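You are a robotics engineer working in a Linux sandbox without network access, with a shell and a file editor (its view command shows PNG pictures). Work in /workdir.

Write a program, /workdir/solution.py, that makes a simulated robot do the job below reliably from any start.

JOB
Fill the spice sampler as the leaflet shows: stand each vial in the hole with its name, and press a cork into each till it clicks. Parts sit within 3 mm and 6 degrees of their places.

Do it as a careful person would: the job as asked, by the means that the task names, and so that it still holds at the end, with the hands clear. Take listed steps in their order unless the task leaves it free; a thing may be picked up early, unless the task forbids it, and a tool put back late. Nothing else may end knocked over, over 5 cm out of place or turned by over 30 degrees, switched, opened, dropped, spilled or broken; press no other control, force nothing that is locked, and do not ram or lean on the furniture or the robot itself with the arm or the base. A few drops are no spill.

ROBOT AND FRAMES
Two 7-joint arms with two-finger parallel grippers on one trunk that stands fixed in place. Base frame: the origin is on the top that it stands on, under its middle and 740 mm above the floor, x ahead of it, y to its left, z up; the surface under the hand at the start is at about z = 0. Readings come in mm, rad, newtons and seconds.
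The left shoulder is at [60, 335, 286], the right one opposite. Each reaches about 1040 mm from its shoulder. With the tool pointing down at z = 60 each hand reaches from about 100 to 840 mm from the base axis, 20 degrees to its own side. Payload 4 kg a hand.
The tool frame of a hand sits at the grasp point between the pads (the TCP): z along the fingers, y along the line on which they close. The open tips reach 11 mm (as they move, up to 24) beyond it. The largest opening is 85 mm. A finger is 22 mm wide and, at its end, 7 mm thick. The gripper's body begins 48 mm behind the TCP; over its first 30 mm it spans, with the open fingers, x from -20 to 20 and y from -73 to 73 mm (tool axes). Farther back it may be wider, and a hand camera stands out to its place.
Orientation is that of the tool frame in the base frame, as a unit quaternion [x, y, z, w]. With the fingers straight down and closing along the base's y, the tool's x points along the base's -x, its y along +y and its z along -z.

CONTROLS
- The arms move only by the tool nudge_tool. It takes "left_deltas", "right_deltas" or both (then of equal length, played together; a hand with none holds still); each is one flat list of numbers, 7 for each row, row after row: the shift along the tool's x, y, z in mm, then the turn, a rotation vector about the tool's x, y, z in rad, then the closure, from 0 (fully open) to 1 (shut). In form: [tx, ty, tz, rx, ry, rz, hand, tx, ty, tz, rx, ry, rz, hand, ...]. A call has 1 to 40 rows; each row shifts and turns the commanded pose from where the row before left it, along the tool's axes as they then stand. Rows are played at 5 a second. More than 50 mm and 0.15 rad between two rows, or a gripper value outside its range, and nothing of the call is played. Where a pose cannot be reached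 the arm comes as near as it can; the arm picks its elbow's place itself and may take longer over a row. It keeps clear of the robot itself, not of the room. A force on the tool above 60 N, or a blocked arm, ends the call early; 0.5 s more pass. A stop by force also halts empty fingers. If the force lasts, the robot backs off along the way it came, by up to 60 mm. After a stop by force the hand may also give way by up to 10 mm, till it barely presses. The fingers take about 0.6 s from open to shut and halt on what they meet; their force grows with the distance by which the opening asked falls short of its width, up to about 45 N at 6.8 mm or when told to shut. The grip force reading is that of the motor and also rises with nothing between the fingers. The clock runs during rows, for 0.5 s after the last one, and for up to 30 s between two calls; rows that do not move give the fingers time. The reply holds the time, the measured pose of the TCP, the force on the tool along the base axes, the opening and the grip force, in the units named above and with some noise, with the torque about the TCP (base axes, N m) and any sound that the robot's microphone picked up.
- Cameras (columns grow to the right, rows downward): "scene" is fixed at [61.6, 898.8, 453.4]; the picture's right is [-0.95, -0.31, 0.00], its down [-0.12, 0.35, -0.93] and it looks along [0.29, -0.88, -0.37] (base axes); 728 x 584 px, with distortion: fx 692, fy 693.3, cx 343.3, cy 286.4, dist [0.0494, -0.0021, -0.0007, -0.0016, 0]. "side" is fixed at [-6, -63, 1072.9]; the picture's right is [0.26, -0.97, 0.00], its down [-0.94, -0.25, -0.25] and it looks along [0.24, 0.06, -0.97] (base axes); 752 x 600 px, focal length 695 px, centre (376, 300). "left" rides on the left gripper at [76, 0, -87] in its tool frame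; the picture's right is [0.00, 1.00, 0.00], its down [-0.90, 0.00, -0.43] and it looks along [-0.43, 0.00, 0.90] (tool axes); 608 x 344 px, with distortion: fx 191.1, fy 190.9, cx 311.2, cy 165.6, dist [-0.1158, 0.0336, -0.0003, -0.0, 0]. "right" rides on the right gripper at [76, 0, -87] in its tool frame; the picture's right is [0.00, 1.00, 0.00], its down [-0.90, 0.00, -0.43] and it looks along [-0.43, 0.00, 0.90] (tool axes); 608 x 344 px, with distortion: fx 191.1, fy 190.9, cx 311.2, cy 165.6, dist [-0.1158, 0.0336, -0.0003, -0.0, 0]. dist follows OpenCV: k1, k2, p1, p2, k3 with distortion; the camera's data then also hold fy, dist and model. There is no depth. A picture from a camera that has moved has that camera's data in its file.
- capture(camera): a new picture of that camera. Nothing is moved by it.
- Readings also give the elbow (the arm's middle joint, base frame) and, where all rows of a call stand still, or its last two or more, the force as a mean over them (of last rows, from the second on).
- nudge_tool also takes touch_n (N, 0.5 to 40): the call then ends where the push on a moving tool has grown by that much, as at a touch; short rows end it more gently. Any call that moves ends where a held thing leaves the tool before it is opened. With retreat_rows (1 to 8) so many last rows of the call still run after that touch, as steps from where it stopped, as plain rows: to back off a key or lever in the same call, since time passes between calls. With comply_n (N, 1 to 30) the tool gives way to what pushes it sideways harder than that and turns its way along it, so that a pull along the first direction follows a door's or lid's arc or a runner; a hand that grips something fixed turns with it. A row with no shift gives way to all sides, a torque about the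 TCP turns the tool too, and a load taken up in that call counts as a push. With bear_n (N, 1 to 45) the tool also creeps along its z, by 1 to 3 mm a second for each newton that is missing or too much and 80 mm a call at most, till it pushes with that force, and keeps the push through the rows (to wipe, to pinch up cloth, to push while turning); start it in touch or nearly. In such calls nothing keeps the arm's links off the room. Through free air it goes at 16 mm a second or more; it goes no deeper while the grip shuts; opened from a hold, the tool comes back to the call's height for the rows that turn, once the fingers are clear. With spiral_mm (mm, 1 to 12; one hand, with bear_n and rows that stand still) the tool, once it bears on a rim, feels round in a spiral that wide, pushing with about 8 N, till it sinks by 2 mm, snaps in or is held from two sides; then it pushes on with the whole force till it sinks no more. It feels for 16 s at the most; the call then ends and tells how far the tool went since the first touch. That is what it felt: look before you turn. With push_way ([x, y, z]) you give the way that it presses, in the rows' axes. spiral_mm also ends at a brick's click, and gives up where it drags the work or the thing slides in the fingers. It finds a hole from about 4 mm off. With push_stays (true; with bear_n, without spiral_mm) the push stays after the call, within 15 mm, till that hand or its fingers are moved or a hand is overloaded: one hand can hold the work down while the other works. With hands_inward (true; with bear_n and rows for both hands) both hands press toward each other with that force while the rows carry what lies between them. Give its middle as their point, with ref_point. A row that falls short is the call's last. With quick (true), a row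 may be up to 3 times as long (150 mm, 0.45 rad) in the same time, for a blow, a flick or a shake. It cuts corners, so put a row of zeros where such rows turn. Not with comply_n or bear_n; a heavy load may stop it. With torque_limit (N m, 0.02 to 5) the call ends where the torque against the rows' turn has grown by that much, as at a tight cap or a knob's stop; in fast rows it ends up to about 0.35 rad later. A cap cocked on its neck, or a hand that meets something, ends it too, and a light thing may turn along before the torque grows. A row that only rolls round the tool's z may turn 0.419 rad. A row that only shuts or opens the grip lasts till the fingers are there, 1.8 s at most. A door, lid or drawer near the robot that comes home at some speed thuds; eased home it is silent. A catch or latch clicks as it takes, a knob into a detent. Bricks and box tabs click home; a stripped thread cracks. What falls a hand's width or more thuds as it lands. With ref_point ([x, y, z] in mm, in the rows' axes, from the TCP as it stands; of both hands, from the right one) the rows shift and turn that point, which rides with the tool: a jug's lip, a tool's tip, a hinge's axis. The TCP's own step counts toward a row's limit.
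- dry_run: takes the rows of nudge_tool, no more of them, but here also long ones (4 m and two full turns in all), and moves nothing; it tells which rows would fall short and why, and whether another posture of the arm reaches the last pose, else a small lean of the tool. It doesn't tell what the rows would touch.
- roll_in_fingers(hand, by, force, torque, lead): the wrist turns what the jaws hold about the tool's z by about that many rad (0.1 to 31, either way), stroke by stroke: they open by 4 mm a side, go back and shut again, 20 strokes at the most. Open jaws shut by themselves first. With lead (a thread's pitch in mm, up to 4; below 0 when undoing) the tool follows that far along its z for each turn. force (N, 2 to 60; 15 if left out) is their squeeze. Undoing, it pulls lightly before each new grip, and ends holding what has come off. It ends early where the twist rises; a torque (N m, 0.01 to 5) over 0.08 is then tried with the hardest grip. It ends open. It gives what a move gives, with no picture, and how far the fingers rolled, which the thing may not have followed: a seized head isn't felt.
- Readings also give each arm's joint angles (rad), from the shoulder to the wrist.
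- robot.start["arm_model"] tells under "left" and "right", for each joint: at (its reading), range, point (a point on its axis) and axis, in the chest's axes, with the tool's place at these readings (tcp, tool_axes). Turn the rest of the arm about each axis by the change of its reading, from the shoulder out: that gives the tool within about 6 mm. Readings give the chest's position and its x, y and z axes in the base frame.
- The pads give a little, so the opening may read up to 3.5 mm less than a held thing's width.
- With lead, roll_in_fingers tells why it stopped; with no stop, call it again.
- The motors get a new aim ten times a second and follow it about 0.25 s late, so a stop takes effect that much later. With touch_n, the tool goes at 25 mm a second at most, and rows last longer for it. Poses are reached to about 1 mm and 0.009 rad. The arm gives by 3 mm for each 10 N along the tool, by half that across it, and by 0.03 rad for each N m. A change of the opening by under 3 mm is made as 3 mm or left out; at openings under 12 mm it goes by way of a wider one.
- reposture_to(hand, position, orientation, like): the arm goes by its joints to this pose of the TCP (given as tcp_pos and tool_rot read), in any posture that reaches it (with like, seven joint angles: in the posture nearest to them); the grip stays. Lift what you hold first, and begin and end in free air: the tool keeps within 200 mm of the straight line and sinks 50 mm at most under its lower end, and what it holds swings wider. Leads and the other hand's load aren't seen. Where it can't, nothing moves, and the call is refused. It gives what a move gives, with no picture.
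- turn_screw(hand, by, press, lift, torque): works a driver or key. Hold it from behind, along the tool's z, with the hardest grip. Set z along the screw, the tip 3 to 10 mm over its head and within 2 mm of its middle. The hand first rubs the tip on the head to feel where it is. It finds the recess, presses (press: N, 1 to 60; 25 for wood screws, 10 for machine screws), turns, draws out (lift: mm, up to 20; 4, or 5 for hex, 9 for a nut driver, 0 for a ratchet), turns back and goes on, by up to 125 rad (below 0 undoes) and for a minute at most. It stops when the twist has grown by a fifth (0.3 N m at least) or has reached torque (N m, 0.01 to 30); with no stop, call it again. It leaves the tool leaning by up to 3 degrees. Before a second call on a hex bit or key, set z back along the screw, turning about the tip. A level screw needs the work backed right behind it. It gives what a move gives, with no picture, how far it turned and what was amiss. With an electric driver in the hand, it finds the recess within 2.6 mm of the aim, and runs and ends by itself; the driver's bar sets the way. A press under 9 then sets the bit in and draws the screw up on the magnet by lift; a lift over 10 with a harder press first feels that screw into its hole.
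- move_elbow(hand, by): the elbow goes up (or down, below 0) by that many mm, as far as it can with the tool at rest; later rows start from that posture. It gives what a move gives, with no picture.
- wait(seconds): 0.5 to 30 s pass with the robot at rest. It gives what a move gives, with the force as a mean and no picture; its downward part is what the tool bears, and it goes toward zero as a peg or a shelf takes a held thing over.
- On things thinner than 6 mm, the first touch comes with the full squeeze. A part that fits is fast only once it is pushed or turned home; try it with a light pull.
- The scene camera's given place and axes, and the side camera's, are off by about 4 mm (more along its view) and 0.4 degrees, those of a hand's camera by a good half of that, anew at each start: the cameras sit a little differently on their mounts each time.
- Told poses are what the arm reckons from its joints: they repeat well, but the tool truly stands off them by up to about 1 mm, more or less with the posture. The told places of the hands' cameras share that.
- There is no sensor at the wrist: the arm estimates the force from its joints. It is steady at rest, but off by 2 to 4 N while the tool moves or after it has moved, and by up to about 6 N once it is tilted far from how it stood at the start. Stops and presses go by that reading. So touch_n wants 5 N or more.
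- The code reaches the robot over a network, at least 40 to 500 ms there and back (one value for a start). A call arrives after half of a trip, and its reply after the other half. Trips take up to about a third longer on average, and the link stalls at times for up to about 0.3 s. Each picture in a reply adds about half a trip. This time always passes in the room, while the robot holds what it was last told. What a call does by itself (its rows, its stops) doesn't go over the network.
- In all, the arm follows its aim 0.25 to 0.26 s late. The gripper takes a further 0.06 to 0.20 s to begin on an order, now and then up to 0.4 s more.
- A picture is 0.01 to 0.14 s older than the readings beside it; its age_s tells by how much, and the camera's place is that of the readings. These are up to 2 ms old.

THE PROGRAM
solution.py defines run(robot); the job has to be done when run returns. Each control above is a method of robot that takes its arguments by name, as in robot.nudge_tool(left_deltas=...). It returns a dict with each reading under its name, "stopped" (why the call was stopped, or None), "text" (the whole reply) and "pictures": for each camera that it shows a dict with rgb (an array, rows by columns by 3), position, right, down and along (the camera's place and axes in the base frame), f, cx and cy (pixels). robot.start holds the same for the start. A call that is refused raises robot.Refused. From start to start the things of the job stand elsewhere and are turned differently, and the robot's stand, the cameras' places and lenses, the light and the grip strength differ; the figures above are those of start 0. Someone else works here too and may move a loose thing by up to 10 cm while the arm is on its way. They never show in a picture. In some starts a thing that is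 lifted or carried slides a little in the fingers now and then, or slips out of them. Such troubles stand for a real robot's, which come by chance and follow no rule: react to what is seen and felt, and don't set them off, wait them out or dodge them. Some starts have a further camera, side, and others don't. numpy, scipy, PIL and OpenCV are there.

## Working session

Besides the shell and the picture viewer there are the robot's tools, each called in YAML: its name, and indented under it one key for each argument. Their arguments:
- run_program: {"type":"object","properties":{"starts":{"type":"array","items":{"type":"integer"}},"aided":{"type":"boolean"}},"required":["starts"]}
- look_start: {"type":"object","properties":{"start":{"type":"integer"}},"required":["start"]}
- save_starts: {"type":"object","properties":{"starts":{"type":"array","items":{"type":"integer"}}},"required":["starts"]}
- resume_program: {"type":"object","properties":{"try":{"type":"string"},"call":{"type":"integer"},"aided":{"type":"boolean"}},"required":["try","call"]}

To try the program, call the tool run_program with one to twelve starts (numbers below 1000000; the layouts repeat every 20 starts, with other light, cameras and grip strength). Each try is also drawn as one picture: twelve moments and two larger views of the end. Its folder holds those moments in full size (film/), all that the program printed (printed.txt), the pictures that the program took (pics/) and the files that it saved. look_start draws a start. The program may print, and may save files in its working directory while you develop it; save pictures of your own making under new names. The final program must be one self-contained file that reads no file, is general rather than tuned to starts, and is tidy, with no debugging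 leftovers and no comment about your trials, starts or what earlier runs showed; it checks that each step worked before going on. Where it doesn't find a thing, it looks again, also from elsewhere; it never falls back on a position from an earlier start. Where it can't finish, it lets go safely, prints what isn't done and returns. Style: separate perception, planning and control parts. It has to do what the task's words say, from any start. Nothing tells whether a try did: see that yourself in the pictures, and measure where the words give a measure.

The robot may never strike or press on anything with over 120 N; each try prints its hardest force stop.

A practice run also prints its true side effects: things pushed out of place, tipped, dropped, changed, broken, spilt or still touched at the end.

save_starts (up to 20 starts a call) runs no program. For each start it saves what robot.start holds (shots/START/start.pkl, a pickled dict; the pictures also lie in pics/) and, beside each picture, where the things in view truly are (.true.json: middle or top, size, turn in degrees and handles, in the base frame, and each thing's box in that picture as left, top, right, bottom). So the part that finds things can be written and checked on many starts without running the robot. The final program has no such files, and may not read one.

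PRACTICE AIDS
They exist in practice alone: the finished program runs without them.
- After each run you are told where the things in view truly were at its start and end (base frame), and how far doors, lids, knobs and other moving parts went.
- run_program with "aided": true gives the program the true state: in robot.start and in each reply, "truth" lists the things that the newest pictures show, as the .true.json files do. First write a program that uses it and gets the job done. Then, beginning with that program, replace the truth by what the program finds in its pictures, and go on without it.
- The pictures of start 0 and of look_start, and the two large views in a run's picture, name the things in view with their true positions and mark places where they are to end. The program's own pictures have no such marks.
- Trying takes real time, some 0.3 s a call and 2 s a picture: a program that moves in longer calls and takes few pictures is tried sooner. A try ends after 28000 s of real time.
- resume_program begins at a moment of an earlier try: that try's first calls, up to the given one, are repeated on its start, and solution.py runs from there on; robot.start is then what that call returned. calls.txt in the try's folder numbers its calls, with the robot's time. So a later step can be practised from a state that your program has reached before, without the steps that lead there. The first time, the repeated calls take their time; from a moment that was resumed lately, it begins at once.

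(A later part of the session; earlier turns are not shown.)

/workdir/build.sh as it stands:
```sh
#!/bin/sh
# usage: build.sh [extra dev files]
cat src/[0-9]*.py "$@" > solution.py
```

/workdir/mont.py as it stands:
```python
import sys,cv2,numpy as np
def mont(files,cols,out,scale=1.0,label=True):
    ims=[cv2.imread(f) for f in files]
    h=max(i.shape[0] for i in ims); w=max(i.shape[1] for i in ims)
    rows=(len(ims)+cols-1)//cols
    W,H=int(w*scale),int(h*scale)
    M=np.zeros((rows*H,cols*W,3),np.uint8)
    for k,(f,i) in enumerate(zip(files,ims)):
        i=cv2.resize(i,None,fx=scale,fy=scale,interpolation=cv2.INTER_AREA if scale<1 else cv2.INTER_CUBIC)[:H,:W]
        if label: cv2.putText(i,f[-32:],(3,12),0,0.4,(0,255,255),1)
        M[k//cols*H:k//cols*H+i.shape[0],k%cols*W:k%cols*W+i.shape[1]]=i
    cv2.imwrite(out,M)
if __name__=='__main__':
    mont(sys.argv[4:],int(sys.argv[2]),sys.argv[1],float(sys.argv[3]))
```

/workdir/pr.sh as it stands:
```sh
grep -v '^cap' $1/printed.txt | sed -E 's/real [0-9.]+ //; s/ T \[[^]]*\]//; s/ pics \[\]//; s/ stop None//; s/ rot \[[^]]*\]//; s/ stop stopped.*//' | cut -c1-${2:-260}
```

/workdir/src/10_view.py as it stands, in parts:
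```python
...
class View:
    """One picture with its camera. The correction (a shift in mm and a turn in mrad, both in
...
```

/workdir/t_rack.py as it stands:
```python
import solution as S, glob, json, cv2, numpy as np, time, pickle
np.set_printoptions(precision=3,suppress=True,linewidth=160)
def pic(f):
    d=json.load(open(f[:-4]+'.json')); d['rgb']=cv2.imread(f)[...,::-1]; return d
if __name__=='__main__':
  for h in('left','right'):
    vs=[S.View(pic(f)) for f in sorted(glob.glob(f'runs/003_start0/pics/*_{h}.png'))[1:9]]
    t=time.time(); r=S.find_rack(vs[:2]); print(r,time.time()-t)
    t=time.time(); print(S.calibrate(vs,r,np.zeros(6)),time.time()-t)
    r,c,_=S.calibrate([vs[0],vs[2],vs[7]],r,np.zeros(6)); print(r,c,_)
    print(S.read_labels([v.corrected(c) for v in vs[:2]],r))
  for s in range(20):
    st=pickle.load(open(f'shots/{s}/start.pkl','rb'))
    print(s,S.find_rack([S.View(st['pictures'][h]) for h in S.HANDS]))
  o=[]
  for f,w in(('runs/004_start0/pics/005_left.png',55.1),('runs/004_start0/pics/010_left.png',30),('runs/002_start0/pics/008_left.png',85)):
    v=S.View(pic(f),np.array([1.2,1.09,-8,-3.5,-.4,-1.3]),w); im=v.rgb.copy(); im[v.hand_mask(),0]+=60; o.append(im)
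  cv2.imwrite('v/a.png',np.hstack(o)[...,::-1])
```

resume_program:
  try: "005_start0"
  call: 80
  aided: true

```text
start 0: the program ran to its end; ended at 145 s after 30 calls; force stops 0; side effects: none; picture: runs/006_start0/film.png
truly, at the start (base frame, mm): fennel vial middle [419.0, 153.0, 44.0], turned -19.0 degrees; cardamom vial middle [242.0, 404.0, 44.0], turned 4.0 degrees; cacao vial middle [515.0, 432.0, 44.0], turned -49.0 degrees; hibiscus vial middle [432.0, 74.0, 44.0], turned 126.0 degrees; cinnamon vial middle [265.0, 106.0, 44.0], turned -144.0 degrees; chilli vial middle [471.0, 340.0, 44.0], turned 154.0 degrees; pea flower vial middle [394.0, 221.0, 44.0], turned -98.0 degrees; vial cork middle [432.0, -248.0, 13.0], turned -80.0 degrees; vial cork middle [575.0, -196.0, 13.0], turned -153.0 degrees; vial cork middle [214.0, -205.0, 13.0], turned 141.0 degrees; vial cork middle [465.0, -358.0, 13.0], turned -173.0 degrees; vial cork middle [393.0, -31.0, 13.0], turned 167.0 degrees; vial cork middle [391.0, -348.0, 13.0], turned 58.0 degrees; vial cork middle [212.0, -369.0, 13.0], turned 49.0 degrees; leaflet middle [635.0, 75.0, 133.0], turned -86.0 degrees; lemongrass canister middle [682.0, -360.0, 72.0], turned -95.0 degrees
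truly, at the end (base frame, mm): fennel vial middle [335.0, 204.0, 52.0], turned -26.0 degrees; cardamom vial middle [242.0, 404.0, 44.0], turned 4.0 degrees; cacao vial middle [515.0, 432.0, 44.0], turned -49.0 degrees; hibiscus vial middle [432.0, 74.0, 44.0], turned 126.0 degrees; cinnamon vial middle [265.0, 106.0, 44.0], turned -144.0 degrees; chilli vial middle [471.0, 340.0, 44.0], turned 154.0 degrees; pea flower vial middle [394.0, 221.0, 44.0], turned -98.0 degrees; vial cork middle [432.0, -248.0, 13.0], turned -80.0 degrees; vial cork middle [575.0, -196.0, 13.0], turned -153.0 degrees; vial cork middle [214.0, -205.0, 13.0], turned 141.0 degrees; vial cork middle [449.0, -285.0, 13.0], turned -167.0 degrees; vial cork middle [393.0, -31.0, 13.0], turned 167.0 degrees; vial cork middle [335.0, 204.0, 97.0], turned 56.0 degrees; vial cork middle [212.0, -369.0, 13.0], turned 49.0 degrees; leaflet middle [635.0, 75.0, 133.0], turned -86.0 degrees
, -205.0, 13.0], 0), ('vial cork', [449.0, -285.0, 13.0], 0), ('vial cork', [393.0, -31.0, 13.0], 0), ('vial cork', [336.0, 206.0, 98.0], 1), ('vial cork', [212.0, -369.0, 13.0], 0)]
t=136.8 real 3.2 right pos [335.4, 206.3, 126.8] rot [0.707, 0.707, 0.008, -0.005] F [-2.0, -6.2, 32.8] T [-0.42, 0.23, 0.03] w 31.4 g 44.7 q [0.911, 0.873, -0.384, 1.161, 0.316, 1.145, 0.276] stop None pics []
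     | ['heard: snap']
cap right ['right'] real 0.9
[('fennel vial', [335.0, 205.0, 52.0], 2), ('vial cork', [432.0, -248.0, 13.0], 0), ('vial cork', [575.0, -196.0, 13.0], 0), ('vial cork', [214.0, -205.0, 13.0], 0), ('vial cork', [449.0, -285.0, 13.0], 0), ('vial cork', [393.0, -31.0, 13.0], 0), ('vial cork', [336.0, 207.0, 97.0], 2), ('vial cork', [212.0, -369.0, 13.0], 0)]
t=139.3 real 2.8 right pos [335.0, 208.5, 108.6] rot [0.707, 0.708, 0.009, -0.007] F [-2.4, -3.1, 30.5] T [-0.34, 0.2, -0.05] w 31.4 g 45.3 q [0.913, 0.895, -0.38, 1.176, 0.323, 1.105, 0.272] stop None pics []
cap right ['right'] real 0.9
[('fennel vial', [335.0, 205.0, 52.0], 2), ('vial cork', [432.0, -248.0, 13.0], 0), ('vial cork', [575.0, -196.0, 13.0], 0), ('vial cork', [214.0, -205.0, 13.0], 0), ('vial cork', [449.0, -285.0, 13.0], 0), ('vial cork', [393.0, -31.0, 13.0], 0), ('vial cork', [335.0, 206.0, 97.0], 2), ('vial cork', [212.0, -369.0, 13.0], 0)]
t=141.7 real 2.6 right pos [335.1, 208.4, 108.3] rot [0.707, 0.708, 0.009, -0.007] F [0.6, -0.8, -0.7] T [-0.01, -0.12, -0.02] w 50.8 g 0.0 q [0.913, 0.895, -0.38, 1.176, 0.321, 1.105, 0.272] stop None pics []
cap right ['right'] real 0.9
[('fennel vial', [335.0, 204.0, 52.0], 0), ('vial cork', [432.0, -248.0, 13.0], 0), ('vial cork', [575.0, -196.0, 13.0], 0), ('vial cork', [214.0, -205.0, 13.0], 0), ('vial cork', [449.0, -285.0, 13.0], 0), ('vial cork', [393.0, -31.0, 13.0], 0), ('vial cork', [335.0, 204.0, 97.0], 0), ('vial cork', [212.0, -369.0, 13.0], 0)]
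t=143.6 real 1.1 right pos [334.0, 203.3, 146.1] rot [0.707, 0.708, 0.0, -0.001] F [0.5, 1.3, -1.1] T [-0.2, -0.03, -0.1] w 50.8 g 0.0 q [0.915, 0.857, -0.387, 1.122, 0.307, 1.215, 0.288] stop None pics []
cap right ['right'] real 0.6
[('fennel vial', [335.0, 204.0, 52.0], 0), ('vial cork', [432.0, -248.0, 13.0], 0), ('vial cork', [575.0, -196.0, 13.0], 0), ('vial cork', [214.0, -205.0, 13.0], 0), ('vial cork', [449.0, -285.0, 13.0], 0), ('vial cork', [393.0, -31.0, 13.0], 0), ('vial cork', [335.0, 204.0, 97.0], 0), ('vial cork', [212.0, -369.0, 13.0], 0)]
cap scene ['scene'] real 1.0
```

```bash
cd /workdir; sh pr.sh runs/006_start0 330 | sed -E "s/\('vial cork', \[[0-9., -]*13.0\], 0\),? ?//g; s/ q \[.*//" | tail -32; ls runs/006_start0/pics | grep png | tr '\n' ' '
```

```text
(array([334.2, 203.7, 249.8]), array([[-0.  ,  1.  , -0.01],
       [ 1.  , -0.  , -0.  ],
       [-0.  , -0.01, -1.  ]]))
-1.5708013283653897
t=110.5 right pos [400.7, -247.3, 249.3] F [-0.2, 0.0, -1.5] w 51.5 g 0.2
[('fennel vial', [335.0, 204.0, 52.0], 0), ]
t=112.9 right pos [390.3, -348.4, 99.4] F [-0.1, -0.3, -0.7] w 55.4 g 0.0
t=115.3 right pos [391.3, -348.9, 39.0] F [-0.3, 1.1, -1.3] w 55.4 g 0.0
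t=117.0 right pos [391.2, -348.9, 38.9] F [-0.4, 1.1, -0.9] w 31.7 g 45.1
t=119.2 right pos [390.4, -347.1, 199.8] F [0.6, -0.4, -1.4] w 31.4 g 44.6
t=122.6 right pos [336.7, 204.3, 199.1] F [0.6, 0.8, -1.1] w 31.4 g 44.5
t=124.4 right pos [334.2, 203.6, 142.5] F [1.1, 0.4, -2.2] w 31.4 g 45.4
[('fennel vial', [335.0, 204.0, 52.0], 0), ('vial cork', [335.0, 204.0, 112.0], 0), ]
t=126.9 right pos [334.5, 203.1, 128.2] F [1.0, 0.0, -0.5] w 31.4 g 44.4
     | ["stopped in row 6 (right hand): the force on the tool changed by as much as was asked; the commanded pose now lies on the row's line, as far along as the tool got"]
[('fennel vial', [335.0, 204.0, 52.0], 0), ('vial cork', [335.0, 204.0, 98.0], 0), ]
t=129.4 right pos [334.9, 204.3, 128.2] F [0.3, -2.9, 10.6] w 31.4 g 44.5
[('fennel vial', [335.0, 205.0, 52.0], 1), ('vial cork', [335.0, 205.0, 98.0], 0), ]
t=131.9 right pos [334.9, 205.8, 128.2] F [-0.7, -4.2, 19.8] w 31.4 g 45.1
[('fennel vial', [335.0, 205.0, 52.0], 1), ('vial cork', [336.0, 206.0, 98.0], 1), ]
t=134.3 right pos [335.0, 205.9, 128.1] F [-2.2, -6.3, 27.0] w 31.4 g 44.6
[('fennel vial', [335.0, 205.0, 52.0], 1), ('vial cork', [336.0, 206.0, 98.0], 1), ]
t=136.8 right pos [335.4, 206.3, 126.8] F [-2.0, -6.2, 32.8] w 31.4 g 44.7
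     | ['heard: snap']
[('fennel vial', [335.0, 205.0, 52.0], 2), ('vial cork', [336.0, 207.0, 97.0], 2), ]
t=139.3 right pos [335.0, 208.5, 108.6] F [-2.4, -3.1, 30.5] w 31.4 g 45.3
[('fennel vial', [335.0, 205.0, 52.0], 2), ('vial cork', [335.0, 206.0, 97.0], 2), ]
t=141.7 right pos [335.1, 208.4, 108.3] F [0.6, -0.8, -0.7] w 50.8 g 0.0
[('fennel vial', [335.0, 204.0, 52.0], 0), ('vial cork', [335.0, 204.0, 97.0], 0), ]
t=143.6 right pos [334.0, 203.3, 146.1] F [0.5, 1.3, -1.1] w 50.8 g 0.0
[('fennel vial', [335.0, 204.0, 52.0], 0), ('vial cork', [335.0, 204.0, 97.0], 0), ]
101_right.png 104_right.png 106_right.png 108_right.png 112_right.png 114_right.png 117_right.png 119_right.png 121_right.png 124_right.png 126_right.png 128_right.png 131_right.png 133_right.png 134_scene.png 
```

```bash
cd /workdir; P=runs/006_start0/pics; python3 mont.py v/a.png 3 1.0 $P/104_right.png $P/106_right.png $P/108_right.png $P/112_right.png $P/114_right.png $P/117_right.png $P/128_right.png $P/131_right.png $P/133_right.png; grep -n "cork" runs/006_start0/printed.txt | cut -c1-400 | head -3; ls $P | head -20
```

```text
7:[('fennel vial', [335.0, 204.0, 52.0], 0), ('vial cork', [432.0, -248.0, 13.0], 0), ('vial cork', [575.0, -196.0, 13.0], 0), ('vial cork', [214.0, -205.0, 13.0], 0), ('vial cork', [449.0, -285.0, 13.0], 0), ('vial cork', [393.0, -31.0, 13.0], 0), ('vial cork', [391.0, -348.0, 13.0], 0), ('vial cork', [212.0, -369.0, 13.0], 0)]
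19:[('fennel vial', [335.0, 204.0, 52.0], 0), ('vial cork', [432.0, -248.0, 13.0], 0), ('vial cork', [575.0, -196.0, 13.0], 0), ('vial cork', [214.0, -205.0, 13.0], 0), ('vial cork', [449.0, -285.0, 13.0], 0), ('vial cork', [393.0, -31.0, 13.0], 0), ('vial cork', [335.0, 204.0, 112.0], 0), ('vial cork', [212.0, -369.0, 13.0], 0)]
23:[('fennel vial', [335.0, 204.0, 52.0], 0), ('vial cork', [432.0, -248.0, 13.0], 0), ('vial cork', [575.0, -196.0, 13.0], 0), ('vial cork', [214.0, -205.0, 13.0], 0), ('vial cork', [449.0, -285.0, 13.0], 0), ('vial cork', [393.0, -31.0, 13.0], 0), ('vial cork', [335.0, 204.0, 98.0], 0), ('vial cork', [212.0, -369.0, 13.0], 0)]
101_right.json
101_right.png
104_right.json
104_right.png
106_right.json
106_right.png
108_right.json
108_right.png
112_right.json
112_right.png
114_right.json
114_right.png
117_right.json
117_right.png
119_right.json
119_right.png
121_right.json
121_right.png
124_right.json
124_right.png
```

View /workdir/v/a.png

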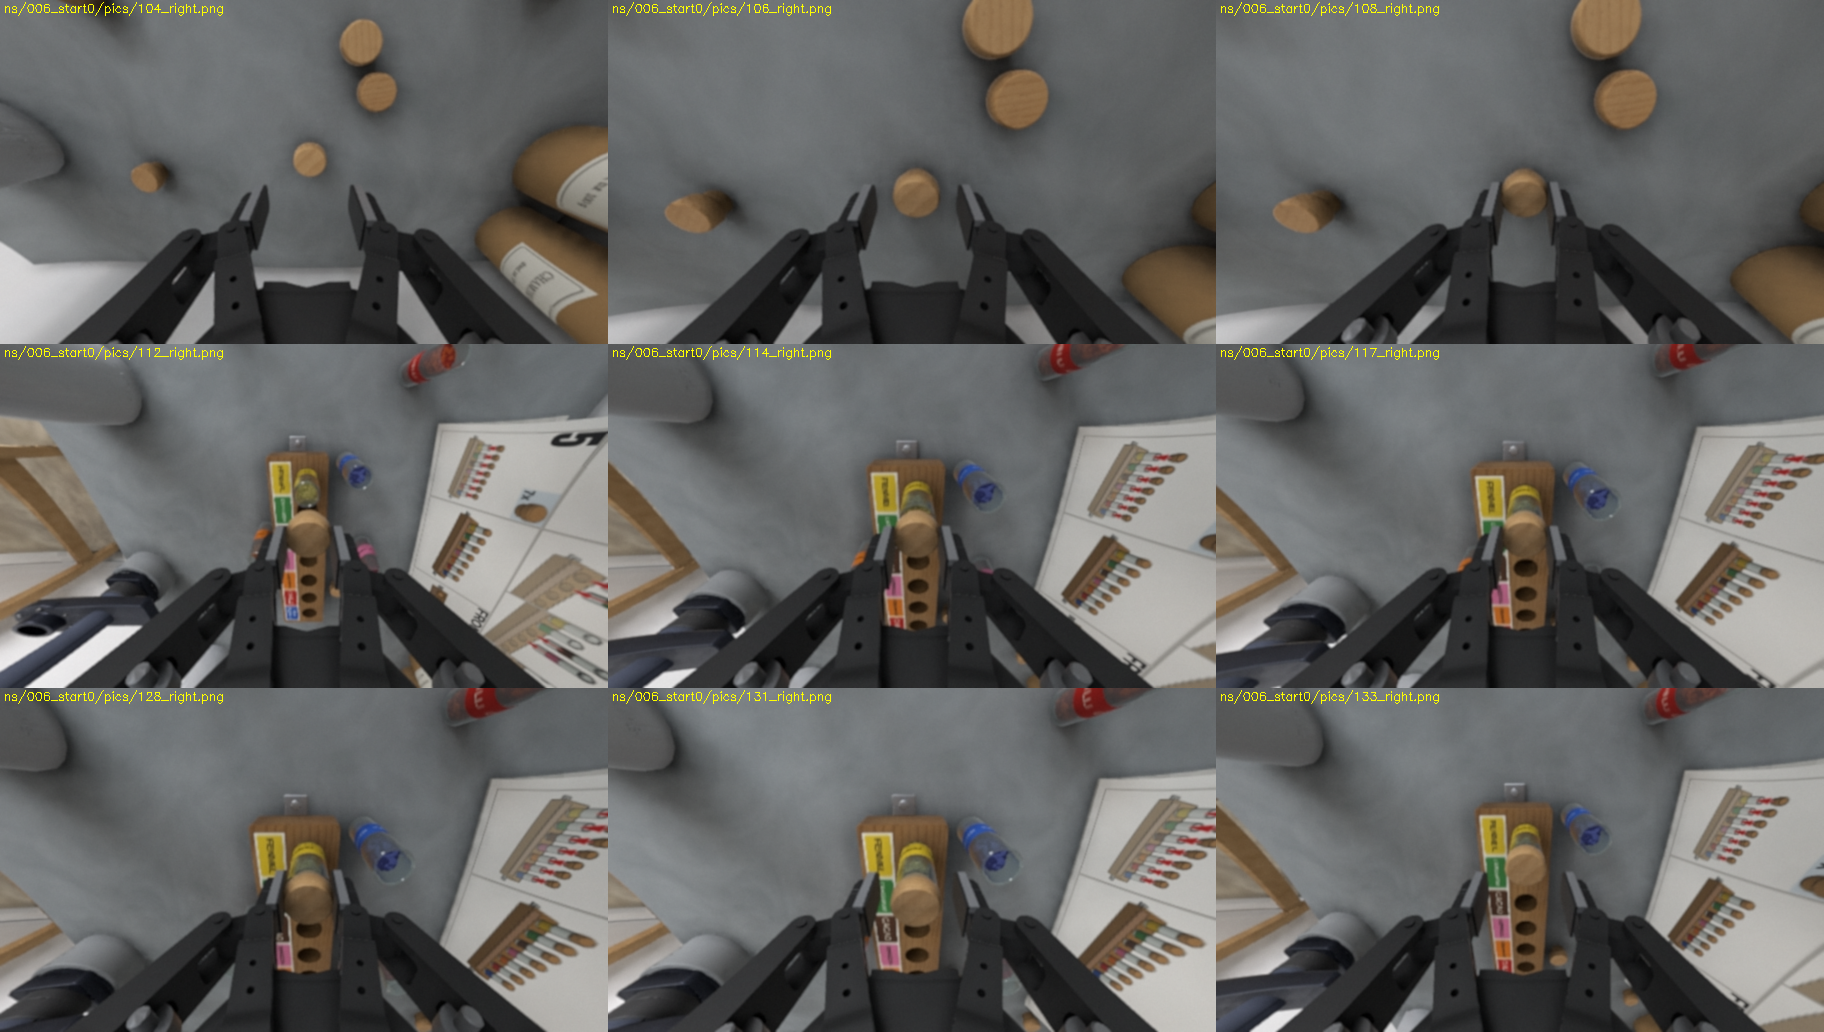

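```bash
cd /workdir; sh build.sh; python3 - <<'E'
import solution as S, numpy as np
from t_rack import pic
v=S.View(pic('start0/pics/000_scene.png'))
import cv2
def on_y(px,y=0):
    m=np.array([[v.focal[0],0,v.centre[0]],[0,v.focal[1],v.centre[1]],[0,0,1]])
    f=cv2.undistortPoints(np.array(px,float).reshape(-1,1,2),m,v.dist).reshape(2)
    r=np.r_[f,1]@v.axes
    return v.position+r*(y-v.position[1])/r[1]
for p in [(620,222),(660,140),(715,25),(610,300),(675,300),(690,320),(615,370)]: print(p,on_y(p))
E
python3 mont.py v/a.png 5 0.5 $(for s in $(seq 0 19); do ls shots/$s/pics/*scene.png; done)
```

```text
(620, 222) [ -5.712   0.    204.447]
(660, 140) [-34.414   0.    306.399]
(715, 25) [-67.78    0.    430.519]
(610, 300) [-8.412  0.    99.716]
(675, 300) [-83.132   0.    109.624]
(690, 320) [-104.185    0.      85.066]
(615, 370) [-27.891   0.      0.375]
```

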